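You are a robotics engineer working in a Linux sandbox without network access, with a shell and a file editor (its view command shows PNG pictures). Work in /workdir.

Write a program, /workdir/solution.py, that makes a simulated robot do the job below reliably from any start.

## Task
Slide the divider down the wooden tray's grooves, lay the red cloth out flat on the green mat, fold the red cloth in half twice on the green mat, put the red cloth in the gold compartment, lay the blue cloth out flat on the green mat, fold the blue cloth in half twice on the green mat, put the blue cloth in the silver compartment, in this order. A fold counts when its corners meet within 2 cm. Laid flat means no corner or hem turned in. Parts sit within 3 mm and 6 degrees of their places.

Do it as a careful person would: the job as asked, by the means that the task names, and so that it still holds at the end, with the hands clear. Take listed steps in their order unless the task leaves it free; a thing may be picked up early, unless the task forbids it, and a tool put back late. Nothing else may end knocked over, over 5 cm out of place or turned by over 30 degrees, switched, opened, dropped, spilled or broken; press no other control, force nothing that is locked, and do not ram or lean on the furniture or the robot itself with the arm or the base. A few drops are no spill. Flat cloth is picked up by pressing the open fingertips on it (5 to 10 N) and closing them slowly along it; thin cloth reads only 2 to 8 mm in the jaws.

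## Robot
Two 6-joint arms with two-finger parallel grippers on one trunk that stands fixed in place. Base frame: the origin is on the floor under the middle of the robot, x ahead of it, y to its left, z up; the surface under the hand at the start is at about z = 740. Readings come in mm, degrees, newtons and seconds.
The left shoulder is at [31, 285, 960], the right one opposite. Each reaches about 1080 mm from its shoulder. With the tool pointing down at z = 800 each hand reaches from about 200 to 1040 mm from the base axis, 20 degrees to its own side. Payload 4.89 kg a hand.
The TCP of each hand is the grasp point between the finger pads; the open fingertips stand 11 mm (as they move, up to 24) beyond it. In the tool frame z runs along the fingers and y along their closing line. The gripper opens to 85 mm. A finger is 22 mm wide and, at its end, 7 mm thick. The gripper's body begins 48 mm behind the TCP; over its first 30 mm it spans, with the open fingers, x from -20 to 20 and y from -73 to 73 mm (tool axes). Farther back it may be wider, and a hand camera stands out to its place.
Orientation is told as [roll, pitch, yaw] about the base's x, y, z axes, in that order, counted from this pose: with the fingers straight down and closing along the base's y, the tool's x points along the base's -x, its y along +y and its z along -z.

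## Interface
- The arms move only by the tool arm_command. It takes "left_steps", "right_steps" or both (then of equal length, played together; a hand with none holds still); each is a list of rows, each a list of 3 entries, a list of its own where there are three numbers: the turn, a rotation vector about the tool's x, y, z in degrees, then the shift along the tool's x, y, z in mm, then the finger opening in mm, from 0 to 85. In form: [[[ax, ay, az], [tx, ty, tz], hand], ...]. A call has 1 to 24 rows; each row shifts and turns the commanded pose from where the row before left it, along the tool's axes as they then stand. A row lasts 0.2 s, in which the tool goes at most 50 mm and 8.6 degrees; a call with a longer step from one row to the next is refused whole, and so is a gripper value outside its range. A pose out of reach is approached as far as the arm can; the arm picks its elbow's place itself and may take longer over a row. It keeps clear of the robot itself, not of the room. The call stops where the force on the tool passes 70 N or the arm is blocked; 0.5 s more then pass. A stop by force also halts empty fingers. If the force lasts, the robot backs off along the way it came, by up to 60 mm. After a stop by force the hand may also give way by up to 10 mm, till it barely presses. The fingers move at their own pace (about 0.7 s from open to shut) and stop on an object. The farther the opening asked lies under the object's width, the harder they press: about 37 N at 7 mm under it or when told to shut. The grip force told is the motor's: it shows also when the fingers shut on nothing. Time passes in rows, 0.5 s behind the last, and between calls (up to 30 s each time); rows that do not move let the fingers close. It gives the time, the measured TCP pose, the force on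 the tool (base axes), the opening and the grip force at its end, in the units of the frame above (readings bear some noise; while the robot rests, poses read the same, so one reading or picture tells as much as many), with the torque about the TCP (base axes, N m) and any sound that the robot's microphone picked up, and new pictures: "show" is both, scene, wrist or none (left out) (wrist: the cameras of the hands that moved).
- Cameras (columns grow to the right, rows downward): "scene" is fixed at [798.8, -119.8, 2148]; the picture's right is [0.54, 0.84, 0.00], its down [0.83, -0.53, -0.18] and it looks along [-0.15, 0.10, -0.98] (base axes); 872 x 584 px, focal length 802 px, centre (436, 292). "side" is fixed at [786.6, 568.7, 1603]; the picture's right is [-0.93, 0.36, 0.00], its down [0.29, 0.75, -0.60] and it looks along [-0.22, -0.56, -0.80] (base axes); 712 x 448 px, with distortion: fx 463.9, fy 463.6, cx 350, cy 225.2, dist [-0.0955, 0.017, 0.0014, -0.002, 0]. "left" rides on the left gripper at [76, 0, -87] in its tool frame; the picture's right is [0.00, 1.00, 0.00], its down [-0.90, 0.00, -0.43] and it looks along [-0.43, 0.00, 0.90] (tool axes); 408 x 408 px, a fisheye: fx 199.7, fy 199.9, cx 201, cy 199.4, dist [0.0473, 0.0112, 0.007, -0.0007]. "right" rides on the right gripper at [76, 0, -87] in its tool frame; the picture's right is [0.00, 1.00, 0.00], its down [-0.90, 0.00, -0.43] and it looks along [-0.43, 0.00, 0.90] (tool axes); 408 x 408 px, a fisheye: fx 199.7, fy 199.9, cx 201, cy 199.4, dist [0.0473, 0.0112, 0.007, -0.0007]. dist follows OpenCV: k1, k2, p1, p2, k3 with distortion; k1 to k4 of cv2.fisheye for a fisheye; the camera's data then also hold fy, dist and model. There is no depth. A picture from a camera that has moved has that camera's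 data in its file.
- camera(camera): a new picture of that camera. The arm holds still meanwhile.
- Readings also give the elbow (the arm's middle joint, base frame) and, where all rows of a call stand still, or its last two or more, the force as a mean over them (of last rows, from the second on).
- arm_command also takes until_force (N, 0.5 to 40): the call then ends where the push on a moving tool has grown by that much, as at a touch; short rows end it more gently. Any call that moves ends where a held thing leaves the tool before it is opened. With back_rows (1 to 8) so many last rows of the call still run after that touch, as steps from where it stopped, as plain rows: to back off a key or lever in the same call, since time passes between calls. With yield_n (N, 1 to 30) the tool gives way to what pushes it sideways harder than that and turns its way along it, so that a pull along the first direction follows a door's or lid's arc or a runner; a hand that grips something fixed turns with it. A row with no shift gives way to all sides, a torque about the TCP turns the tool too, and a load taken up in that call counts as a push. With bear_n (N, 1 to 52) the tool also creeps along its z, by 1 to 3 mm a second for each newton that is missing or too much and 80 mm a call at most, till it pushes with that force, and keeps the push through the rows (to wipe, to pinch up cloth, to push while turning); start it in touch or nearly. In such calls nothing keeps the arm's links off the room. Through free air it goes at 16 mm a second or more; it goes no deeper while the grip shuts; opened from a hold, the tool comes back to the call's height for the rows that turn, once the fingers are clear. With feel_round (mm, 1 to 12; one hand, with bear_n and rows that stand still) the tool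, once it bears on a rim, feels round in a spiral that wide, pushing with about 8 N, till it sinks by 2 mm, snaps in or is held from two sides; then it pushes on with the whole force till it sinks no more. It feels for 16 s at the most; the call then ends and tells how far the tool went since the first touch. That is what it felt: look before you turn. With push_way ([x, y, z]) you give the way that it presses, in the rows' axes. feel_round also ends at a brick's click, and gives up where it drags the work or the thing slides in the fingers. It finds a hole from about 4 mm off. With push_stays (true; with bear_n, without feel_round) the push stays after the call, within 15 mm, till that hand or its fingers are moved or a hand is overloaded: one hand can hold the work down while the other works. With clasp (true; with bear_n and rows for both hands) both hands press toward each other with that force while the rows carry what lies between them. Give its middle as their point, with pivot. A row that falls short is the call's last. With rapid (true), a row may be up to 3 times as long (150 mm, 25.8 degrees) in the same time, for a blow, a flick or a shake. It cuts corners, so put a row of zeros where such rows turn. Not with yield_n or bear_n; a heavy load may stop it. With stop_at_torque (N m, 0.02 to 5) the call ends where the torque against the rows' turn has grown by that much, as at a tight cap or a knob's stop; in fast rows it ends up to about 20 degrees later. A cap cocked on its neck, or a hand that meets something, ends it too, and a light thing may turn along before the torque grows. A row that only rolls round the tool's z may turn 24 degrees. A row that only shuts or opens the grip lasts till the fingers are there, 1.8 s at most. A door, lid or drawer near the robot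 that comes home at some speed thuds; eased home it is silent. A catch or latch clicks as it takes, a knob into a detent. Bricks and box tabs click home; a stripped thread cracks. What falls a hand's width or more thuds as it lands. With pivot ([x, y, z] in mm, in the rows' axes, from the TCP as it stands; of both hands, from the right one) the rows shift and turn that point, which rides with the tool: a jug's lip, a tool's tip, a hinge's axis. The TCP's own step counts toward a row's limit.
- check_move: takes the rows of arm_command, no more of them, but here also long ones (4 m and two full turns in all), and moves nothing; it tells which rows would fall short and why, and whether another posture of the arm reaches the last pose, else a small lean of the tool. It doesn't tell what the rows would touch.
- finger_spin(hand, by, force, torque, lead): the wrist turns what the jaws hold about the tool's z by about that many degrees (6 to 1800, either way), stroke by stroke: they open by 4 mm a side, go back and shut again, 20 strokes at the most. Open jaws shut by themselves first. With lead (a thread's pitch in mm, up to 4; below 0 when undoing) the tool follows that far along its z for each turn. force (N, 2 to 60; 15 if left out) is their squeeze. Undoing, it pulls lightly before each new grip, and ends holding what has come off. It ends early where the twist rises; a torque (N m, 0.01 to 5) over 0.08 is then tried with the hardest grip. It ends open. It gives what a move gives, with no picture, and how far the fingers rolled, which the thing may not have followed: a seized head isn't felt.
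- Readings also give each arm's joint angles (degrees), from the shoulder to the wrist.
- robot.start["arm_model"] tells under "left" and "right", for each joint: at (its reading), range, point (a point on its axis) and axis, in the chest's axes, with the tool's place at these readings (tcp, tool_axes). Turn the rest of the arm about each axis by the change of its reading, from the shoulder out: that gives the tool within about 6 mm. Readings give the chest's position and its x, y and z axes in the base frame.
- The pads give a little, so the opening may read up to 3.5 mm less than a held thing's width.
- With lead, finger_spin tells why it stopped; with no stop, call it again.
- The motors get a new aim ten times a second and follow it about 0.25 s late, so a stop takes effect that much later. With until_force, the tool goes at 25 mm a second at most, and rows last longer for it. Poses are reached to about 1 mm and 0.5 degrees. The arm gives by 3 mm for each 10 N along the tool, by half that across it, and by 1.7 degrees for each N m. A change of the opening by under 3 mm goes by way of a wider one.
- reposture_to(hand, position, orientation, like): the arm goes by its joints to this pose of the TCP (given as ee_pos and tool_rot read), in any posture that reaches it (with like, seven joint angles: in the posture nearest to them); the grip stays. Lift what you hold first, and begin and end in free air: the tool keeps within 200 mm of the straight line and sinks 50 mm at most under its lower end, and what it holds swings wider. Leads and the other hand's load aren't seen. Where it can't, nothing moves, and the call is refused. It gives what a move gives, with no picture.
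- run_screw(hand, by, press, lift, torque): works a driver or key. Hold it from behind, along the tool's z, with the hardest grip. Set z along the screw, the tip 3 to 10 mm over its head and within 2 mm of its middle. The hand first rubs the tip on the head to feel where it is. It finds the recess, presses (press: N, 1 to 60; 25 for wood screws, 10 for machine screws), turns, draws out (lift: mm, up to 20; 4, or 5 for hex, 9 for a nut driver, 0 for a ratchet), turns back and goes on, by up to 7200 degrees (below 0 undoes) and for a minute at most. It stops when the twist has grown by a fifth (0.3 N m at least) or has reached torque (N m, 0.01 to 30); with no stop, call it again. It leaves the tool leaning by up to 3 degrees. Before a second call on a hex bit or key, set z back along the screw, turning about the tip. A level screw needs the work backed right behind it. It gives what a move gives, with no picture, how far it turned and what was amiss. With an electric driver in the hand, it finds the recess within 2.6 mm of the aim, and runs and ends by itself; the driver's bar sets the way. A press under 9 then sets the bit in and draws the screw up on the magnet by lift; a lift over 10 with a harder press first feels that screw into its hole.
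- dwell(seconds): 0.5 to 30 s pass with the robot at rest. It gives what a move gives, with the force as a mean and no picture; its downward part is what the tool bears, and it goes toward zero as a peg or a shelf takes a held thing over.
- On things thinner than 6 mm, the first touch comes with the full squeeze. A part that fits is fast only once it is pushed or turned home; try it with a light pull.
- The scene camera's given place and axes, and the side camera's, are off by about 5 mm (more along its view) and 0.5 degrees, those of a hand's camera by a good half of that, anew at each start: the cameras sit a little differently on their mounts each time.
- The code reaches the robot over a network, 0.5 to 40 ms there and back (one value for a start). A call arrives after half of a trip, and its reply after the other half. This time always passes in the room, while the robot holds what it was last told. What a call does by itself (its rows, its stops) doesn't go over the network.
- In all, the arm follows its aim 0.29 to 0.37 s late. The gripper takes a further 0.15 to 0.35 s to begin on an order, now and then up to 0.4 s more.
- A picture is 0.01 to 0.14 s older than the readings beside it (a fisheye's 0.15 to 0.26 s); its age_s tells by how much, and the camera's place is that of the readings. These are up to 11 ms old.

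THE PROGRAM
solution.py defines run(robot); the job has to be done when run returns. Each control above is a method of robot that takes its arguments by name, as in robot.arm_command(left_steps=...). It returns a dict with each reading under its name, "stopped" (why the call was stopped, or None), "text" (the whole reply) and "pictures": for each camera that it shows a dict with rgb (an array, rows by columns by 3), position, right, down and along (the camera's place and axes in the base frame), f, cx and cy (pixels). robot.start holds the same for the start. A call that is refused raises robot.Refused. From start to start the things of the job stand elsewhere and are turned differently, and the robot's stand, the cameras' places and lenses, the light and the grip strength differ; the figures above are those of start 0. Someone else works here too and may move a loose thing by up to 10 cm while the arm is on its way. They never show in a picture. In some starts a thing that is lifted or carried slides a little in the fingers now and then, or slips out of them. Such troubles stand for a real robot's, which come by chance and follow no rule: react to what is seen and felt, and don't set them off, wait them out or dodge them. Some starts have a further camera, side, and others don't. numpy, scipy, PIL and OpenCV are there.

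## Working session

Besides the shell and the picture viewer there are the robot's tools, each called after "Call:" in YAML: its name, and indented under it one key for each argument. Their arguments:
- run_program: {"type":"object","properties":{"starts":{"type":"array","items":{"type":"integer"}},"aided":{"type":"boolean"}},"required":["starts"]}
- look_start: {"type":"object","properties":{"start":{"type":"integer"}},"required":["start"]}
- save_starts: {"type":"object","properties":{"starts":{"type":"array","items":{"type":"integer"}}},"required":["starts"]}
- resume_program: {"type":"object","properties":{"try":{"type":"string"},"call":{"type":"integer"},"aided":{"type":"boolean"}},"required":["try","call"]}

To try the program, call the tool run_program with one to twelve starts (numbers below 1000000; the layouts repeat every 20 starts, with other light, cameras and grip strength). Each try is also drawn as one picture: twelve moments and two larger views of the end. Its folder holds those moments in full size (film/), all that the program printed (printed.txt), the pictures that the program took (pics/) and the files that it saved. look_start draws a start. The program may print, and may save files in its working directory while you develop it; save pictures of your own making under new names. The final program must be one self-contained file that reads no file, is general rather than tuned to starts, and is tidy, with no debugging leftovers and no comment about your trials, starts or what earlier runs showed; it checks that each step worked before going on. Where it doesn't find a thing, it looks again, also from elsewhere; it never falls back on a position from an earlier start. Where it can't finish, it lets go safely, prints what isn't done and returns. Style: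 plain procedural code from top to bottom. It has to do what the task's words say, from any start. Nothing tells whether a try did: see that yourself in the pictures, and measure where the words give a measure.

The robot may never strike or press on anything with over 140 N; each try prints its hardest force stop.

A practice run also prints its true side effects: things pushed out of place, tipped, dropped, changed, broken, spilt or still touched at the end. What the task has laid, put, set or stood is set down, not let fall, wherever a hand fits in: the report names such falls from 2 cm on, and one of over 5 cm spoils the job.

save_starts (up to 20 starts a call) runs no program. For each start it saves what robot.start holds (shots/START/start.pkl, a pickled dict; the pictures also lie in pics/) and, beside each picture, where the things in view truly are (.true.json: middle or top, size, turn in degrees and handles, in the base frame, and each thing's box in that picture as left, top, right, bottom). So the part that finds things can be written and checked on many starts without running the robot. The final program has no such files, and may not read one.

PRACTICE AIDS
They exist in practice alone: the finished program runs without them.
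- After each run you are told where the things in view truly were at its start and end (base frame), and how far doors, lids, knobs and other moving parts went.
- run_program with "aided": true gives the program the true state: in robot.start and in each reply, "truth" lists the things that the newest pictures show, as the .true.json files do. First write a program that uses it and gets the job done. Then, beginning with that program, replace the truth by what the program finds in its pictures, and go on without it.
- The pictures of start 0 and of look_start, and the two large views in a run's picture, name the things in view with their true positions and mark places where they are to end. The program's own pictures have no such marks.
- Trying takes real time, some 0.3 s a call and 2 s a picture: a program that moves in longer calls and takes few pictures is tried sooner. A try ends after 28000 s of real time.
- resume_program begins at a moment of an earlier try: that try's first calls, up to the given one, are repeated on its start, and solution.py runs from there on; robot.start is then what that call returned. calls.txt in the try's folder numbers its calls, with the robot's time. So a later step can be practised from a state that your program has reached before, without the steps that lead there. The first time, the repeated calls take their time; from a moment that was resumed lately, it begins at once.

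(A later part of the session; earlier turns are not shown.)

Call:
run_program:
  starts: [0,1,2,3,4,5,6,7,8,9,10,11]
  aided: true

```text
start 0: the program ran to its end; ended at 497 s after 224 calls; force stops 0; side effects: none; picture: runs/014_start0/film.png
truly, at the start (base frame, mm): dark divider middle [853.0, 51.0, 767.0], turned -119.0 degrees; red cloth middle [553.0, -291.0, 758.0]; green mat top [614.0, 15.0, 741.0], turned -90.0 degrees; gold compartment top [527.0, 330.0, 745.0], turned -90.0 degrees; blue cloth middle [728.0, -291.0, 757.0]; silver compartment top [701.0, 330.0, 745.0], turned -90.0 degrees; wooden cloth tray middle [614.0, 330.0, 760.0], turned -90.0 degrees; scrap tray middle [649.0, -510.0, 751.0], turned -90.0 degrees; knurled filter nut middle [639.0, -660.0, 847.0], turned -90.0 degrees; filter cover middle [639.0, -660.0, 802.0], turned -90.0 degrees; clogged cartridge middle [534.0, -560.0, 763.0], turned -90.0 degrees; purple case middle [589.0, 495.0, 753.0], turned -97.0 degrees; white case middle [679.0, 490.0, 753.0], turned -85.0 degrees; filter leaflet middle [948.0, -660.0, 873.0], turned -90.0 degrees; slotted block middle [853.0, 51.0, 747.0], turned -119.0 degrees
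truly, at the end (base frame, mm): dark divider middle [853.0, 51.0, 767.0], turned -119.0 degrees; red cloth middle [535.0, 327.0, 752.0]; green mat top [614.0, 15.0, 741.0], turned -90.0 degrees; gold compartment top [527.0, 330.0, 745.0], turned -90.0 degrees; blue cloth middle [729.0, -291.0, 757.0]; silver compartment top [701.0, 330.0, 745.0], turned -90.0 degrees; purple case middle [589.0, 495.0, 753.0], turned -97.0 degrees; clogged cartridge middle [534.0, -560.0, 763.0], turned -90.0 degrees; wooden cloth tray middle [614.0, 330.0, 760.0], turned -90.0 degrees; scrap tray middle [649.0, -510.0, 751.0], turned -90.0 degrees; white case middle [679.0, 490.0, 753.0], turned -85.0 degrees; mailer right front ear middle [506.0, 580.0, 741.0], turned to 0.0 degrees (shut 90.0, open 0.0); mailer right side middle [582.0, 580.0, 741.0], turned to 0.0 degrees (shut 90.0, open 0.0); knurled filter nut middle [639.0, -660.0, 847.0], turned -90.0 degrees; filter cover middle [639.0, -660.0, 802.0], turned -90.0 degrees; mailer right back ear middle [657.0, 580.0, 741.0], turned to 0.0 degrees (shut 90.0, open 0.0)
truly, parts that move: mailer right front ear turns from 90 (shut) to 0 (open) degrees: 0 at the start, 0 to 0 on the way, 0 at the end; mailer right side turns from 90 (shut) to 0 (open) degrees: 0 at the start, 0 to 0 on the way, 0 at the end; mailer right back ear turns from 90 (shut) to 0 (open) degrees: 0 at the start, 0 to 0 on the way, 0 at the end; mailer right lid wing turns from 90 (shut) to 0 (open) degrees: 0 at the start, 0 to 0 on the way, 0 at the end; mailer front wall turns from 90 (shut) to 0 (open) degrees: -0 at the start, -0 to -0 on the way, -0 at the end; mailer wall top turns from 90 (shut) to 0 (open) degrees: -0 at the start, -0 to -0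 on the way, -0 at the end; mailer inner wall turns from 90 (shut) to 0 (open) degrees: -0 at the start, -0 to -0 on the way, -0 at the end
Not done: folding the blue cloth and putting it in the silver compartment

start 1: the program ran to its end; ended at 439 s after 206 calls; force stops 0; side effects: none; picture: runs/014_start1/film.png
truly, at the start (base frame, mm): dark divider middle [840.0, 78.0, 767.0], turned -72.0 degrees; red cloth middle [553.0, -291.0, 758.0]; green mat top [614.0, 15.0, 741.0], turned -90.0 degrees; gold compartment top [527.0, 330.0, 745.0], turned -90.0 degrees; blue cloth middle [729.0, -291.0, 757.0]; silver compartment top [701.0, 330.0, 745.0], turned -90.0 degrees; scrap tray middle [649.0, -510.0, 751.0], turned -90.0 degrees; wooden cloth tray middle [614.0, 330.0, 760.0], turned -90.0 degrees; clogged cartridge middle [534.0, -560.0, 763.0], turned -90.0 degrees; knurled filter nut middle [639.0, -660.0, 847.0], turned -90.0 degrees; filter cover middle [639.0, -660.0, 802.0], turned -90.0 degrees; purple case middle [589.0, 495.0, 753.0], turned -97.0 degrees; slotted block middle [840.0, 78.0, 747.0], turned -72.0 degrees
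truly, at the end (base frame, mm): dark divider middle [840.0, 78.0, 767.0], turned -72.0 degrees; red cloth middle [613.0, 8.0, 746.0]; green mat top [614.0, 15.0, 741.0], turned -90.0 degrees; gold compartment top [527.0, 330.0, 745.0], turned -90.0 degrees; blue cloth middle [729.0, -291.0, 757.0]; silver compartment top [701.0, 330.0, 745.0], turned -90.0 degrees; purple case middle [589.0, 495.0, 753.0], turned -97.0 degrees; clogged cartridge middle [534.0, -560.0, 763.0], turned -90.0 degrees; wooden cloth tray middle [614.0, 330.0, 760.0], turned -90.0 degrees; scrap tray middle [649.0, -510.0, 751.0], turned -90.0 degrees; white case middle [679.0, 490.0, 753.0], turned -85.0 degrees; mailer right front ear middle [506.0, 580.0, 741.0], turned to 0.0 degrees (shut 90.0, open 0.0); knurled filter nut middle [639.0, -660.0, 847.0], turned -90.0 degrees; mailer right side middle [582.0, 580.0, 741.0], turned to 0.0 degrees (shut 90.0, open 0.0); filter cover middle [639.0, -660.0, 802.0], turned -90.0 degrees; mailer front wall middle [507.0, 695.0, 741.0], turned to -0.0 degrees (shut 90.0, open 0.0)
truly, parts that move: mailer right front ear turns from 90 (shut) to 0 (open) degrees: 0 at the start, 0 to 0 on the way, 0 at the end; mailer right side turns from 90 (shut) to 0 (open) degrees: 0 at the start, 0 to 0 on the way, 0 at the end; mailer right back ear turns from 90 (shut) to 0 (open) degrees: 0 at the start, 0 to 0 on the way, 0 at the end; mailer right lid wing turns from 90 (shut) to 0 (open) degrees: 0 at the start, 0 to 0 on the way, 0 at the end; mailer front wall turns from 90 (shut) to 0 (open) degrees: -0 at the start, -0 to -0 on the way, -0 at the end; mailer wall top turns from 90 (shut) to 0 (open) degrees: -0 at the start, -0 to -0 on the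 way, -0 at the end; mailer inner wall turns from 90 (shut) to 0 (open) degrees: -0 at the start, -0 to -0 on the way, -0 at the end
Not done: folding the red cloth and putting it in the gold compartment
Not done: folding the blue cloth and putting it in the silver compartment

start 2: the program ran to its end; ended at 484 s after 223 calls; force stops 0; side effects: none; picture: runs/014_start2/film.png
truly, at the start (base frame, mm): dark divider middle [830.0, 71.0, 767.0], turned -85.0 degrees; red cloth middle [553.0, -291.0, 758.0]; green mat top [614.0, 15.0, 741.0], turned -90.0 degrees; gold compartment top [527.0, 330.0, 745.0], turned -90.0 degrees; blue cloth middle [728.0, -291.0, 757.0]; silver compartment top [701.0, 330.0, 745.0], turned -90.0 degrees; wooden cloth tray middle [614.0, 330.0, 760.0], turned -90.0 degrees; scrap tray middle [649.0, -510.0, 751.0], turned -90.0 degrees; clogged cartridge middle [534.0, -560.0, 763.0], turned -90.0 degrees; knurled filter nut middle [639.0, -660.0, 847.0], turned -90.0 degrees; filter cover middle [639.0, -660.0, 802.0], turned -90.0 degrees; purple case middle [589.0, 495.0, 753.0], turned -97.0 degrees
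truly, at the end (base frame, mm): dark divider middle [826.0, 66.0, 767.0], turned -105.0 degrees; red cloth middle [534.0, 298.0, 762.0]; green mat top [614.0, 15.0, 741.0], turned -90.0 degrees; gold compartment top [527.0, 330.0, 745.0], turned -90.0 degrees; blue cloth middle [728.0, -291.0, 757.0]; silver compartment top [701.0, 330.0, 745.0], turned -90.0 degrees; purple case middle [589.0, 495.0, 753.0], turned -97.0 degrees; clogged cartridge middle [534.0, -560.0, 763.0], turned -90.0 degrees; wooden cloth tray middle [614.0, 330.0, 760.0], turned -90.0 degrees; scrap tray middle [649.0, -510.0, 751.0], turned -90.0 degrees; white case middle [679.0, 490.0, 753.0], turned -85.0 degrees; mailer right front ear middle [506.0, 580.0, 741.0], turned to 0.0 degrees (shut 90.0, open 0.0); knurled filter nut middle [639.0, -660.0, 847.0], turned -90.0 degrees; mailer right side middle [582.0, 580.0, 741.0], turned to 0.0 degrees (shut 90.0, open 0.0); filter cover middle [639.0, -660.0, 802.0], turned -90.0 degrees; mailer right back ear middle [657.0, 580.0, 741.0], turned to 0.0 degrees (shut 90.0, open 0.0)
truly, parts that move: mailer right front ear turns from 90 (shut) to 0 (open) degrees: 0 at the start, 0 to 0 on the way, 0 at the end; mailer right side turns from 90 (shut) to 0 (open) degrees: 0 at the start, 0 to 0 on the way, 0 at the end; mailer right back ear turns from 90 (shut) to 0 (open) degrees: 0 at the start, 0 to 0 on the way, 0 at the end; mailer right lid wing turns from 90 (shut) to 0 (open) degrees: 0 at the start, 0 to 0 on the way, 0 at the end; mailer front wall turns from 90 (shut) to 0 (open) degrees: -0 at the start, -0 to -0 on the way, -0 at the end; mailer wall top turns from 90 (shut) to 0 (open) degrees: -0 at the start, -0 to -0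 on the way, -0 at the end; mailer inner wall turns from 90 (shut) to 0 (open) degrees: -0 at the start, -0 to -0 on the way, -0 at the end; mailer back wall turns from 90 (shut) to 0 (open) degrees: -0 at the start, -0 to -0 on the way, -0 at the end
Not done: folding the red cloth and putting it in the gold compartment
Not done: folding the blue cloth and putting it in the silver compartment

start 3: the program ran to its end; ended at 435 s after 209 calls; force stops 0; side effects: none; picture: runs/014_start3/film.png
truly, at the start (base frame, mm): dark divider middle [841.0, 115.0, 767.0], turned -69.0 degrees; red cloth middle [553.0, -291.0, 758.0]; green mat top [614.0, 15.0, 741.0], turned -90.0 degrees; gold compartment top [527.0, 330.0, 745.0], turned -90.0 degrees; blue cloth middle [729.0, -291.0, 757.0]; silver compartment top [701.0, 330.0, 745.0], turned -90.0 degrees; wooden cloth tray middle [614.0, 330.0, 760.0], turned -90.0 degrees; scrap tray middle [649.0, -510.0, 751.0], turned -90.0 degrees; slotted block middle [841.0, 115.0, 747.0], turned -69.0 degrees; white case middle [679.0, 490.0, 753.0], turned -85.0 degrees; clogged cartridge middle [534.0, -560.0, 763.0], turned -90.0 degrees; purple case middle [589.0, 495.0, 753.0], turned -97.0 degrees; knurled filter nut middle [639.0, -660.0, 847.0], turned -90.0 degrees; filter cover middle [639.0, -660.0, 802.0], turned -90.0 degrees; mailer right back ear middle [657.0, 580.0, 741.0], turned to 0.0 degrees (shut 90.0, open 0.0); mailer right lid wing middle [730.0, 590.0, 741.0], turned to 0.0 degrees (shut 90.0, open 0.0)
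truly, at the end (base frame, mm): dark divider middle [841.0, 115.0, 767.0], turned -69.0 degrees; red cloth middle [607.0, 44.0, 744.0]; green mat top [614.0, 15.0, 741.0], turned -90.0 degrees; gold compartment top [527.0, 330.0, 745.0], turned -90.0 degrees; blue cloth middle [729.0, -291.0, 757.0]; silver compartment top [701.0, 330.0, 745.0], turned -90.0 degrees; purple case middle [589.0, 495.0, 753.0], turned -97.0 degrees; clogged cartridge middle [534.0, -560.0, 763.0], turned -90.0 degrees; wooden cloth tray middle [614.0, 330.0, 760.0], turned -90.0 degrees; scrap tray middle [649.0, -510.0, 751.0], turned -90.0 degrees; white case middle [679.0, 490.0, 753.0], turned -85.0 degrees; mailer right front ear middle [506.0, 580.0, 741.0], turned to 0.0 degrees (shut 90.0, open 0.0); knurled filter nut middle [639.0, -660.0, 847.0], turned -90.0 degrees; mailer right side middle [582.0, 580.0, 741.0], turned to 0.0 degrees (shut 90.0, open 0.0); filter cover middle [639.0, -660.0, 802.0], turned -90.0 degrees; mailer right back ear middle [657.0, 580.0, 741.0], turned to 0.0 degrees (shut 90.0, open 0.0)
truly, parts that move: mailer right back ear turns from 90 (shut) to 0 (open) degrees: 0 at the start, 0 to 0 on the way, 0 at the end; mailer right lid wing turns from 90 (shut) to 0 (open) degrees: 0 at the start, 0 to 0 on the way, 0 at the end; mailer right front ear turns from 90 (shut) to 0 (open) degrees: 0 at the start, 0 to 0 on the way, 0 at the end; mailer right side turns from 90 (shut) to 0 (open) degrees: 0 at the start, 0 to 0 on the way, 0 at the end; mailer front wall turns from 90 (shut) to 0 (open) degrees: -0 at the start, -0 to -0 on the way, -0 at the end; mailer wall top turns from 90 (shut) to 0 (open) degrees: -0 at the start, -0 to -0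 on the way, -0 at the end; mailer inner wall turns from 90 (shut) to 0 (open) degrees: -0 at the start, -0 to -0 on the way, -0 at the end
Not done: folding the red cloth and putting it in the gold compartment
Not done: folding the blue cloth and putting it in the silver compartment

start 4: the program ran to its end; ended at 515 s after 247 calls; force stops 0; side effects: none; picture: runs/014_start4/film.png
truly, at the start (base frame, mm): dark divider middle [835.0, 177.0, 767.0], turned -103.0 degrees; red cloth middle [553.0, -291.0, 758.0]; green mat top [614.0, 15.0, 741.0], turned -90.0 degrees; gold compartment top [527.0, 330.0, 745.0], turned -90.0 degrees; blue cloth middle [728.0, -291.0, 757.0]; silver compartment top [701.0, 330.0, 745.0], turned -90.0 degrees; wooden cloth tray middle [614.0, 330.0, 760.0], turned -90.0 degrees; scrap tray middle [649.0, -510.0, 751.0], turned -90.0 degrees; slotted block middle [835.0, 177.0, 747.0], turned -103.0 degrees; clogged cartridge middle [534.0, -560.0, 763.0], turned -90.0 degrees; knurled filter nut middle [639.0, -660.0, 847.0], turned -90.0 degrees; filter cover middle [639.0, -660.0, 802.0], turned -90.0 degrees; white case middle [679.0, 490.0, 753.0], turned -85.0 degrees; purple case middle [589.0, 495.0, 753.0], turned -97.0 degrees; mailer right back ear middle [657.0, 580.0, 741.0], turned to 0.0 degrees (shut 90.0, open 0.0); mailer right lid wing middle [730.0, 590.0, 741.0], turned to 0.0 degrees (shut 90.0, open 0.0)
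truly, at the end (base frame, mm): dark divider middle [832.0, 178.0, 767.0], turned -103.0 degrees; red cloth middle [533.0, 331.0, 753.0]; green mat top [614.0, 15.0, 741.0], turned -90.0 degrees; gold compartment top [527.0, 330.0, 745.0], turned -90.0 degrees; blue cloth middle [727.0, -290.0, 757.0]; silver compartment top [701.0, 330.0, 745.0], turned -90.0 degrees; purple case middle [589.0, 495.0, 753.0], turned -97.0 degrees; clogged cartridge middle [534.0, -560.0, 763.0], turned -90.0 degrees; wooden cloth tray middle [614.0, 330.0, 760.0], turned -90.0 degrees; scrap tray middle [649.0, -510.0, 751.0], turned -90.0 degrees; white case middle [679.0, 490.0, 753.0], turned -85.0 degrees; mailer right front ear middle [506.0, 580.0, 741.0], turned to 0.0 degrees (shut 90.0, open 0.0); mailer right side middle [582.0, 580.0, 741.0], turned to 0.0 degrees (shut 90.0, open 0.0); knurled filter nut middle [639.0, -660.0, 847.0], turned -90.0 degrees; filter cover middle [639.0, -660.0, 802.0], turned -90.0 degrees; mailer right back ear middle [657.0, 580.0, 741.0], turned to 0.0 degrees (shut 90.0, open 0.0)
truly, parts that move: mailer right back ear turns from 90 (shut) to 0 (open) degrees: 0 at the start, 0 to 0 on the way, 0 at the end; mailer right lid wing turns from 90 (shut) to 0 (open) degrees: 0 at the start, 0 to 0 on the way, 0 at the end; mailer right front ear turns from 90 (shut) to 0 (open) degrees: 0 at the start, 0 to 0 on the way, 0 at the end; mailer right side turns from 90 (shut) to 0 (open) degrees: 0 at the start, 0 to 0 on the way, 0 at the end; mailer front wall turns from 90 (shut) to 0 (open) degrees: -0 at the start, -0 to -0 on the way, -0 at the end; mailer wall top turns from 90 (shut) to 0 (open) degrees: -0 at the start, -0 to -0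 on the way, -0 at the end; mailer inner wall turns from 90 (shut) to 0 (open) degrees: -0 at the start, -0 to -0 on the way, -0 at the end
Not done: folding the blue cloth and putting it in the silver compartment

start 5: the program ran to its end; ended at 469 s after 221 calls; force stops 0; side effects: none; picture: runs/014_start5/film.png
truly, at the start (base frame, mm): dark divider middle [850.0, 134.0, 767.0], turned -117.0 degrees; red cloth middle [553.0, -291.0, 758.0]; green mat top [614.0, 15.0, 741.0], turned -90.0 degrees; gold compartment top [527.0, 330.0, 745.0], turned -90.0 degrees; blue cloth middle [728.0, -291.0, 757.0]; silver compartment top [701.0, 330.0, 745.0], turned -90.0 degrees; wooden cloth tray middle [614.0, 330.0, 760.0], turned -90.0 degrees; scrap tray middle [649.0, -510.0, 751.0], turned -90.0 degrees; clogged cartridge middle [534.0, -560.0, 763.0], turned -90.0 degrees; knurled filter nut middle [639.0, -660.0, 847.0], turned -90.0 degrees; filter cover middle [639.0, -660.0, 802.0], turned -90.0 degrees; purple case middle [589.0, 495.0, 753.0], turned -97.0 degrees; white case middle [679.0, 490.0, 753.0], turned -85.0 degrees; slotted block middle [850.0, 134.0, 747.0], turned -117.0 degrees
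truly, at the end (base frame, mm): dark divider middle [844.0, 136.0, 767.0], turned -122.0 degrees; red cloth middle [633.0, 52.0, 752.0]; green mat top [614.0, 15.0, 741.0], turned -90.0 degrees; gold compartment top [527.0, 330.0, 745.0], turned -90.0 degrees; blue cloth middle [729.0, -291.0, 757.0]; silver compartment top [701.0, 330.0, 745.0], turned -90.0 degrees; purple case middle [589.0, 495.0, 753.0], turned -97.0 degrees; clogged cartridge middle [534.0, -560.0, 763.0], turned -90.0 degrees; wooden cloth tray middle [614.0, 330.0, 760.0], turned -90.0 degrees; scrap tray middle [649.0, -510.0, 751.0], turned -90.0 degrees; white case middle [679.0, 490.0, 753.0], turned -85.0 degrees; mailer right front ear middle [506.0, 580.0, 741.0], turned to 0.0 degrees (shut 90.0, open 0.0); knurled filter nut middle [639.0, -660.0, 847.0], turned -90.0 degrees; mailer right side middle [582.0, 580.0, 741.0], turned to 0.0 degrees (shut 90.0, open 0.0); filter cover middle [639.0, -660.0, 802.0], turned -90.0 degrees; mailer right back ear middle [657.0, 580.0, 741.0], turned to 0.0 degrees (shut 90.0, open 0.0)
truly, parts that move: mailer right front ear turns from 90 (shut) to 0 (open) degrees: 0 at the start, 0 to 0 on the way, 0 at the end; mailer right side turns from 90 (shut) to 0 (open) degrees: 0 at the start, 0 to 0 on the way, 0 at the end; mailer right back ear turns from 90 (shut) to 0 (open) degrees: 0 at the start, 0 to 0 on the way, 0 at the end; mailer right lid wing turns from 90 (shut) to 0 (open) degrees: 0 at the start, 0 to 0 on the way, 0 at the end; mailer front wall turns from 90 (shut) to 0 (open) degrees: -0 at the start, -0 to -0 on the way, -0 at the end; mailer wall top turns from 90 (shut) to 0 (open) degrees: -0 at the start, -0 to -0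 on the way, -0 at the end; mailer inner wall turns from 90 (shut) to 0 (open) degrees: -0 at the start, -0 to -0 on the way, -0 at the end
Not done: folding the red cloth and putting it in the gold compartment
Not done: folding the blue cloth and putting it in the silver compartment

start 6: the program ran to its end; ended at 454 s after 210 calls; force stops 0; side effects: none; picture: runs/014_start6/film.png
truly, at the start (base frame, mm): dark divider middle [836.0, -5.0, 767.0], turned -74.0 degrees; red cloth middle [553.0, -291.0, 758.0]; green mat top [614.0, 15.0, 741.0], turned -90.0 degrees; gold compartment top [527.0, 330.0, 745.0], turned -90.0 degrees; blue cloth middle [729.0, -291.0, 757.0]; silver compartment top [701.0, 330.0, 745.0], turned -90.0 degrees; wooden cloth tray middle [614.0, 330.0, 760.0], turned -90.0 degrees; clogged cartridge middle [534.0, -560.0, 763.0], turned -90.0 degrees; scrap tray middle [649.0, -510.0, 751.0], turned -90.0 degrees; purple case middle [589.0, 495.0, 753.0], turned -97.0 degrees; knurled filter nut middle [639.0, -660.0, 847.0], turned -90.0 degrees; slotted block middle [836.0, -5.0, 747.0], turned -74.0 degrees; white case middle [679.0, 490.0, 753.0], turned -85.0 degrees; filter cover middle [639.0, -660.0, 802.0], turned -90.0 degrees
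truly, at the end (base frame, mm): dark divider middle [831.0, -6.0, 767.0], turned -72.0 degrees; red cloth middle [524.0, 320.0, 755.0]; green mat top [614.0, 15.0, 741.0], turned -90.0 degrees; gold compartment top [527.0, 330.0, 745.0], turned -90.0 degrees; blue cloth middle [628.0, 7.0, 749.0]; silver compartment top [701.0, 330.0, 745.0], turned -90.0 degrees; purple case middle [589.0, 495.0, 753.0], turned -97.0 degrees; clogged cartridge middle [534.0, -560.0, 763.0], turned -90.0 degrees; wooden cloth tray middle [614.0, 330.0, 760.0], turned -90.0 degrees; scrap tray middle [649.0, -510.0, 751.0], turned -90.0 degrees; white case middle [679.0, 490.0, 753.0], turned -85.0 degrees; mailer right front ear middle [506.0, 580.0, 741.0], turned to 0.0 degrees (shut 90.0, open 0.0); knurled filter nut middle [639.0, -660.0, 847.0], turned -90.0 degrees; mailer right side middle [582.0, 580.0, 741.0], turned to 0.0 degrees (shut 90.0, open 0.0); filter cover middle [639.0, -660.0, 802.0], turned -90.0 degrees; mailer right back ear middle [657.0, 580.0, 741.0], turned to 0.0 degrees (shut 90.0, open 0.0)
truly, parts that move: mailer right front ear turns from 90 (shut) to 0 (open) degrees: 0 at the start, 0 to 0 on the way, 0 at the end; mailer right side turns from 90 (shut) to 0 (open) degrees: 0 at the start, 0 to 0 on the way, 0 at the end; mailer right back ear turns from 90 (shut) to 0 (open) degrees: 0 at the start, 0 to 0 on the way, 0 at the end; mailer right lid wing turns from 90 (shut) to 0 (open) degrees: 0 at the start, 0 to 0 on the way, 0 at the end; mailer front wall turns from 90 (shut) to 0 (open) degrees: -0 at the start, -0 to -0 on the way, -0 at the end; mailer wall top turns from 90 (shut) to 0 (open) degrees: -0 at the start, -0 to -0 on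 the way, -0 at the end; mailer inner wall turns from 90 (shut) to 0 (open) degrees: -0 at the start, -0 to -0 on the way, -0 at the end; mailer back wall turns from 90 (shut) to 0 (open) degrees: -0 at the start, -0 to -0 on the way, -0 at the end
Not done: folding the blue cloth and putting it in the silver compartment

start 7: the program ran to its end; ended at 434 s after 199 calls; force stops 0; side effects: none; picture: runs/014_start7/film.png
truly, at the start (base frame, mm): dark divider middle [860.0, 138.0, 767.0], turned -70.0 degrees; red cloth middle [553.0, -291.0, 758.0]; green mat top [614.0, 15.0, 741.0], turned -90.0 degrees; gold compartment top [527.0, 330.0, 745.0], turned -90.0 degrees; blue cloth middle [728.0, -291.0, 757.0]; silver compartment top [701.0, 330.0, 745.0], turned -90.0 degrees; mailer right front ear middle [506.0, 580.0, 741.0], turned to 0.0 degrees (shut 90.0, open 0.0); mailer inner wall middle [464.0, 695.0, 741.0], turned to -0.0 degrees (shut 90.0, open 0.0); mailer wall top middle [485.0, 695.0, 741.0], turned to -0.0 degrees (shut 90.0, open 0.0); mailer front wall middle [507.0, 695.0, 741.0], turned to -0.0 degrees (shut 90.0, open 0.0); mailer right side middle [582.0, 580.0, 741.0], turned to 0.0 degrees (shut 90.0, open 0.0); purple case middle [589.0, 495.0, 753.0], turned -97.0 degrees; mailer middle [582.0, 695.0, 741.0], turned -90.0 degrees; scrap tray middle [649.0, -510.0, 751.0], turned -90.0 degrees; mailer left front ear middle [506.0, 810.0, 741.0], turned to 0.0 degrees (shut 90.0, open 0.0); mailer right back ear middle [657.0, 580.0, 741.0], turned to 0.0 degrees (shut 90.0, open 0.0)
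truly, at the end (base frame, mm): dark divider middle [860.0, 138.0, 767.0], turned -70.0 degrees; red cloth middle [537.0, 320.0, 756.0]; green mat top [614.0, 15.0, 741.0], turned -90.0 degrees; gold compartment top [527.0, 330.0, 745.0], turned -90.0 degrees; blue cloth middle [593.0, 28.0, 743.0]; silver compartment top [701.0, 330.0, 745.0], turned -90.0 degrees; purple case middle [589.0, 495.0, 753.0], turned -97.0 degrees; clogged cartridge middle [534.0, -560.0, 763.0], turned -90.0 degrees; wooden cloth tray middle [614.0, 330.0, 760.0], turned -90.0 degrees; scrap tray middle [649.0, -510.0, 751.0], turned -90.0 degrees; white case middle [679.0, 490.0, 753.0], turned -85.0 degrees; mailer right front ear middle [506.0, 580.0, 741.0], turned to 0.0 degrees (shut 90.0, open 0.0); knurled filter nut middle [639.0, -660.0, 847.0], turned -90.0 degrees; mailer right side middle [582.0, 580.0, 741.0], turned to 0.0 degrees (shut 90.0, open 0.0); filter cover middle [639.0, -660.0, 802.0], turned -90.0 degrees; mailer right back ear middle [657.0, 580.0, 741.0], turned to 0.0 degrees (shut 90.0, open 0.0)
truly, parts that move: mailer right front ear turns from 90 (shut) to 0 (open) degrees: 0 at the start, 0 to 0 on the way, 0 at the end; mailer inner wall turns from 90 (shut) to 0 (open) degrees: -0 at the start, -0 to -0 on the way, -0 at the end; mailer wall top turns from 90 (shut) to 0 (open) degrees: -0 at the start, -0 to -0 on the way, -0 at the end; mailer front wall turns from 90 (shut) to 0 (open) degrees: -0 at the start, -0 to -0 on the way, -0 at the end; mailer right side turns from 90 (shut) to 0 (open) degrees: 0 at the start, 0 to 0 on the way, 0 at the end; mailer left front ear turns from 90 (shut) to 0 (open) degrees: 0 at the start, 0 to 0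 on the way, 0 at the end; mailer right back ear turns from 90 (shut) to 0 (open) degrees: 0 at the start, 0 to 0 on the way, 0 at the end; mailer right lid wing turns from 90 (shut) to 0 (open) degrees: 0 at the start, 0 to 0 on the way, 0 at the end
Not done: folding the blue cloth and putting it in the silver compartment

start 8: the program ran to its end; ended at 437 s after 204 calls; force stops 0; side effects: none; picture: runs/014_start8/film.png
truly, at the start (base frame, mm): dark divider middle [862.0, 191.0, 767.0], turned -64.0 degrees; red cloth middle [553.0, -291.0, 758.0]; green mat top [614.0, 15.0, 741.0], turned -90.0 degrees; gold compartment top [527.0, 330.0, 745.0], turned -90.0 degrees; blue cloth middle [728.0, -291.0, 757.0]; silver compartment top [701.0, 330.0, 745.0], turned -90.0 degrees; wooden cloth tray middle [614.0, 330.0, 760.0], turned -90.0 degrees; purple case middle [589.0, 495.0, 753.0], turned -97.0 degrees; scrap tray middle [649.0, -510.0, 751.0], turned -90.0 degrees; white case middle [679.0, 490.0, 753.0], turned -85.0 degrees; clogged cartridge middle [534.0, -560.0, 763.0], turned -90.0 degrees
truly, at the end (base frame, mm): dark divider middle [862.0, 191.0, 767.0], turned -64.0 degrees; red cloth middle [599.0, 29.0, 744.0]; green mat top [614.0, 15.0, 741.0], turned -90.0 degrees; gold compartment top [527.0, 330.0, 745.0], turned -90.0 degrees; blue cloth middle [728.0, -291.0, 757.0]; silver compartment top [701.0, 330.0, 745.0], turned -90.0 degrees; purple case middle [589.0, 495.0, 753.0], turned -97.0 degrees; clogged cartridge middle [534.0, -560.0, 763.0], turned -90.0 degrees; wooden cloth tray middle [614.0, 330.0, 760.0], turned -90.0 degrees; scrap tray middle [649.0, -510.0, 751.0], turned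 -90.0 degrees; white case middle [679.0, 490.0, 753.0], turned -85.0 degrees; mailer right front ear middle [506.0, 580.0, 741.0], turned to 0.0 degrees (shut 90.0, open 0.0); knurled filter nut middle [639.0, -660.0, 847.0], turned -90.0 degrees; mailer right side middle [582.0, 580.0, 741.0], turned to 0.0 degrees (shut 90.0, open 0.0); filter cover middle [639.0, -660.0, 802.0], turned -90.0 degrees; mailer right back ear middle [657.0, 580.0, 741.0], turned to 0.0 degrees (shut 90.0, open 0.0)
truly, parts that move: mailer right front ear turns from 90 (shut) to 0 (open) degrees: 0 at the start, 0 to 0 on the way, 0 at the end; mailer right side turns from 90 (shut) to 0 (open) degrees: 0 at the start, 0 to 0 on the way, 0 at the end; mailer right back ear turns from 90 (shut) to 0 (open) degrees: 0 at the start, 0 to 0 on the way, 0 at the end; mailer right lid wing turns from 90 (shut) to 0 (open) degrees: 0 at the start, 0 to 0 on the way, 0 at the end; mailer front wall turns from 90 (shut) to 0 (open) degrees: -0 at the start, -0 to -0 on the way, -0 at the end; mailer wall top turns from 90 (shut) to 0 (open) degrees: -0 at the start, -0 to -0 on the way, -0 at the end; mailer inner wall turns from 90 (shut) to 0 (open) degrees: -0 at the start, -0 to -0 on the way, -0 at the end
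Not done: folding the red cloth and putting it in the gold compartment
Not done: folding the blue cloth and putting it in the silver compartment

start 9: the program ran to its end; ended at 454 s after 209 calls; force stops 0; side effects: none; picture: runs/014_start9/film.png
truly, at the start (base frame, mm): dark divider middle [843.0, 95.0, 767.0], turned -98.0 degrees; red cloth middle [553.0, -291.0, 758.0]; green mat top [614.0, 15.0, 741.0], turned -90.0 degrees; gold compartment top [527.0, 330.0, 745.0], turned -90.0 degrees; blue cloth middle [728.0, -291.0, 757.0]; silver compartment top [701.0, 330.0, 745.0], turned -90.0 degrees; scrap tray middle [649.0, -510.0, 751.0], turned -90.0 degrees; knurled filter nut middle [639.0, -660.0, 847.0], turned -90.0 degrees; clogged cartridge middle [534.0, -560.0, 763.0], turned -90.0 degrees; filter cover middle [639.0, -660.0, 802.0], turned -90.0 degrees; wooden cloth tray middle [614.0, 330.0, 760.0], turned -90.0 degrees; slotted block middle [843.0, 95.0, 747.0], turned -98.0 degrees; filter leaflet middle [948.0, -660.0, 873.0], turned -90.0 degrees
truly, at the end (base frame, mm): dark divider middle [843.0, 95.0, 767.0], turned -98.0 degrees; red cloth middle [622.0, 21.0, 747.0]; green mat top [614.0, 15.0, 741.0], turned -90.0 degrees; gold compartment top [527.0, 330.0, 745.0], turned -90.0 degrees; blue cloth middle [728.0, -291.0, 757.0]; silver compartment top [701.0, 330.0, 745.0], turned -90.0 degrees; purple case middle [589.0, 495.0, 753.0], turned -97.0 degrees; clogged cartridge middle [534.0, -560.0, 763.0], turned -90.0 degrees; wooden cloth tray middle [614.0, 330.0, 760.0], turned -90.0 degrees; scrap tray middle [649.0, -510.0, 751.0], turned -90.0 degrees; white case middle [679.0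, 490.0, 753.0], turned -85.0 degrees; mailer right front ear middle [506.0, 580.0, 741.0], turned to 0.0 degrees (shut 90.0, open 0.0); knurled filter nut middle [639.0, -660.0, 847.0], turned -90.0 degrees; mailer right side middle [582.0, 580.0, 741.0], turned to 0.0 degrees (shut 90.0, open 0.0); filter cover middle [639.0, -660.0, 802.0], turned -90.0 degrees; mailer right back ear middle [657.0, 580.0, 741.0], turned to 0.0 degrees (shut 90.0, open 0.0)
truly, parts that move: mailer right front ear turns from 90 (shut) to 0 (open) degrees: 0 at the start, 0 to 0 on the way, 0 at the end; mailer right side turns from 90 (shut) to 0 (open) degrees: 0 at the start, 0 to 0 on the way, 0 at the end; mailer right back ear turns from 90 (shut) to 0 (open) degrees: 0 at the start, 0 to 0 on the way, 0 at the end; mailer right lid wing turns from 90 (shut) to 0 (open) degrees: 0 at the start, 0 to 0 on the way, 0 at the end; mailer front wall turns from 90 (shut) to 0 (open) degrees: -0 at the start, -0 to -0 on the way, -0 at the end; mailer wall top turns from 90 (shut) to 0 (open) degrees: -0 at the start, -0 to -0 on the way, -0 at the end; mailer inner wall turns from 90 (shut) to 0 (open) degrees: -0 at the start, -0 to -0 on the way, -0 at the end
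Not done: folding the red cloth and putting it in the gold compartment
Not done: folding the blue cloth and putting it in the silver compartment

start 10: the program ran to its end; ended at 479 s after 231 calls; force stops 0; side effects: none; picture: runs/014_start10/film.png
truly, at the start (base frame, mm): dark divider middle [855.0, 76.0, 767.0], turned -104.0 degrees; red cloth middle [553.0, -291.0, 758.0]; green mat top [614.0, 15.0, 741.0], turned -90.0 degrees; gold compartment top [527.0, 330.0, 745.0], turned -90.0 degrees; blue cloth middle [729.0, -291.0, 757.0]; silver compartment top [701.0, 330.0, 745.0], turned -90.0 degrees; clogged cartridge middle [534.0, -560.0, 763.0], turned -90.0 degrees; scrap tray middle [649.0, -510.0, 751.0], turned -90.0 degrees; wooden cloth tray middle [614.0, 330.0, 760.0], turned -90.0 degrees; knurled filter nut middle [639.0, -660.0, 847.0], turned -90.0 degrees; filter cover middle [639.0, -660.0, 802.0], turned -90.0 degrees; purple case middle [589.0, 495.0, 753.0], turned -97.0 degrees; white case middle [679.0, 490.0, 753.0], turned -85.0 degrees
truly, at the end (base frame, mm): dark divider middle [855.0, 76.0, 767.0], turned -104.0 degrees; red cloth middle [532.0, 329.0, 754.0]; green mat top [614.0, 15.0, 741.0], turned -90.0 degrees; gold compartment top [527.0, 330.0, 745.0], turned -90.0 degrees; blue cloth middle [728.0, -290.0, 757.0]; silver compartment top [701.0, 330.0, 745.0], turned -90.0 degrees; purple case middle [589.0, 495.0, 753.0], turned -97.0 degrees; clogged cartridge middle [534.0, -560.0, 763.0], turned -90.0 degrees; wooden cloth tray middle [614.0, 330.0, 760.0], turned -90.0 degrees; white case middle [679.0, 490.0, 753.0], turned -85.0 degrees; scrap tray middle [649.0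, -510.0, 751.0], turned -90.0 degrees; mailer right front ear middle [506.0, 580.0, 741.0], turned to 0.0 degrees (shut 90.0, open 0.0); mailer right side middle [582.0, 580.0, 741.0], turned to 0.0 degrees (shut 90.0, open 0.0); knurled filter nut middle [639.0, -660.0, 847.0], turned -90.0 degrees; filter cover middle [639.0, -660.0, 802.0], turned -90.0 degrees; mailer right back ear middle [657.0, 580.0, 741.0], turned to 0.0 degrees (shut 90.0, open 0.0)
truly, parts that move: mailer right front ear turns from 90 (shut) to 0 (open) degrees: 0 at the start, 0 to 0 on the way, 0 at the end; mailer right side turns from 90 (shut) to 0 (open) degrees: 0 at the start, 0 to 0 on the way, 0 at the end; mailer right back ear turns from 90 (shut) to 0 (open) degrees: 0 at the start, 0 to 0 on the way, 0 at the end; mailer right lid wing turns from 90 (shut) to 0 (open) degrees: 0 at the start, 0 to 0 on the way, 0 at the end; mailer front wall turns from 90 (shut) to 0 (open) degrees: -0 at the start, -0 to -0 on the way, -0 at the end; mailer wall top turns from 90 (shut) to 0 (open) degrees: -0 at the start, -0 to -0 on the way, -0 at the end; mailer inner wall turns from 90 (shut) to 0 (open) degrees: -0 at the start, -0 to -0 on the way, -0 at the end; mailer back wall turns from 90 (shut) to 0 (open) degrees: -0 at the start, -0 to -0 on the way, -0 at the end
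Not done: folding the blue cloth and putting it in the silver compartment

start 11: the program ran to its end; ended at 437 s after 200 calls; force stops 0; side effects: none; picture: runs/014_start11/film.png
truly, at the start (base frame, mm): dark divider middle [827.0, 27.0, 767.0], turned -85.0 degrees; red cloth middle [553.0, -291.0, 758.0]; green mat top [614.0, 15.0, 741.0], turned -90.0 degrees; gold compartment top [527.0, 330.0, 745.0], turned -90.0 degrees; blue cloth middle [728.0, -291.0, 757.0]; silver compartment top [701.0, 330.0, 745.0], turned -90.0 degrees; scrap tray middle [649.0, -510.0, 751.0], turned -90.0 degrees; wooden cloth tray middle [614.0, 330.0, 760.0], turned -90.0 degrees; clogged cartridge middle [534.0, -560.0, 763.0], turned -90.0 degrees; knurled filter nut middle [639.0, -660.0, 847.0], turned -90.0 degrees
truly, at the end (base frame, mm): dark divider middle [827.0, 27.0, 767.0], turned -85.0 degrees; red cloth middle [580.0, 4.0, 745.0]; green mat top [614.0, 15.0, 741.0], turned -90.0 degrees; gold compartment top [527.0, 330.0, 745.0], turned -90.0 degrees; blue cloth middle [728.0, -291.0, 757.0]; silver compartment top [701.0, 330.0, 745.0], turned -90.0 degrees; purple case middle [589.0, 495.0, 753.0], turned -97.0 degrees; clogged cartridge middle [534.0, -560.0, 763.0], turned -90.0 degrees; wooden cloth tray middle [614.0, 330.0, 760.0], turned -90.0 degrees; scrap tray middle [649.0, -510.0, 751.0], turned -90.0 degrees; white case middle [679.0, 490.0, 753.0], turned -85.0 degrees; mailer right front ear middle [506.0, 580.0, 741.0], turned to 0.0 degrees (shut 90.0, open 0.0); knurled filter nut middle [639.0, -660.0, 847.0], turned -90.0 degrees; mailer right side middle [582.0, 580.0, 741.0], turned to 0.0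 degrees (shut 90.0, open 0.0); filter cover middle [639.0, -660.0, 802.0], turned -90.0 degrees; mailer right back ear middle [657.0, 580.0, 741.0], turned to 0.0 degrees (shut 90.0, open 0.0)
truly, parts that move: mailer right front ear turns from 90 (shut) to 0 (open) degrees: 0 at the start, 0 to 0 on the way, 0 at the end; mailer right side turns from 90 (shut) to 0 (open) degrees: 0 at the start, 0 to 0 on the way, 0 at the end; mailer right back ear turns from 90 (shut) to 0 (open) degrees: 0 at the start, 0 to 0 on the way, 0 at the end; mailer right lid wing turns from 90 (shut) to 0 (open) degrees: 0 at the start, 0 to 0 on the way, 0 at the end; mailer front wall turns from 90 (shut) to 0 (open) degrees: -0 at the start, -0 to -0 on the way, -0 at the end; mailer wall top turns from 90 (shut) to 0 (open) degrees: -0 at the start, -0 to -0 on the way, -0 at the end; mailer inner wall turns from 90 (shut) to 0 (open) degrees: -0 at the start, -0 to -0 on the way, -0 at the end
Not done: folding the red cloth and putting it in the gold compartment
Not done: folding the blue cloth and putting it in the silver compartment
```

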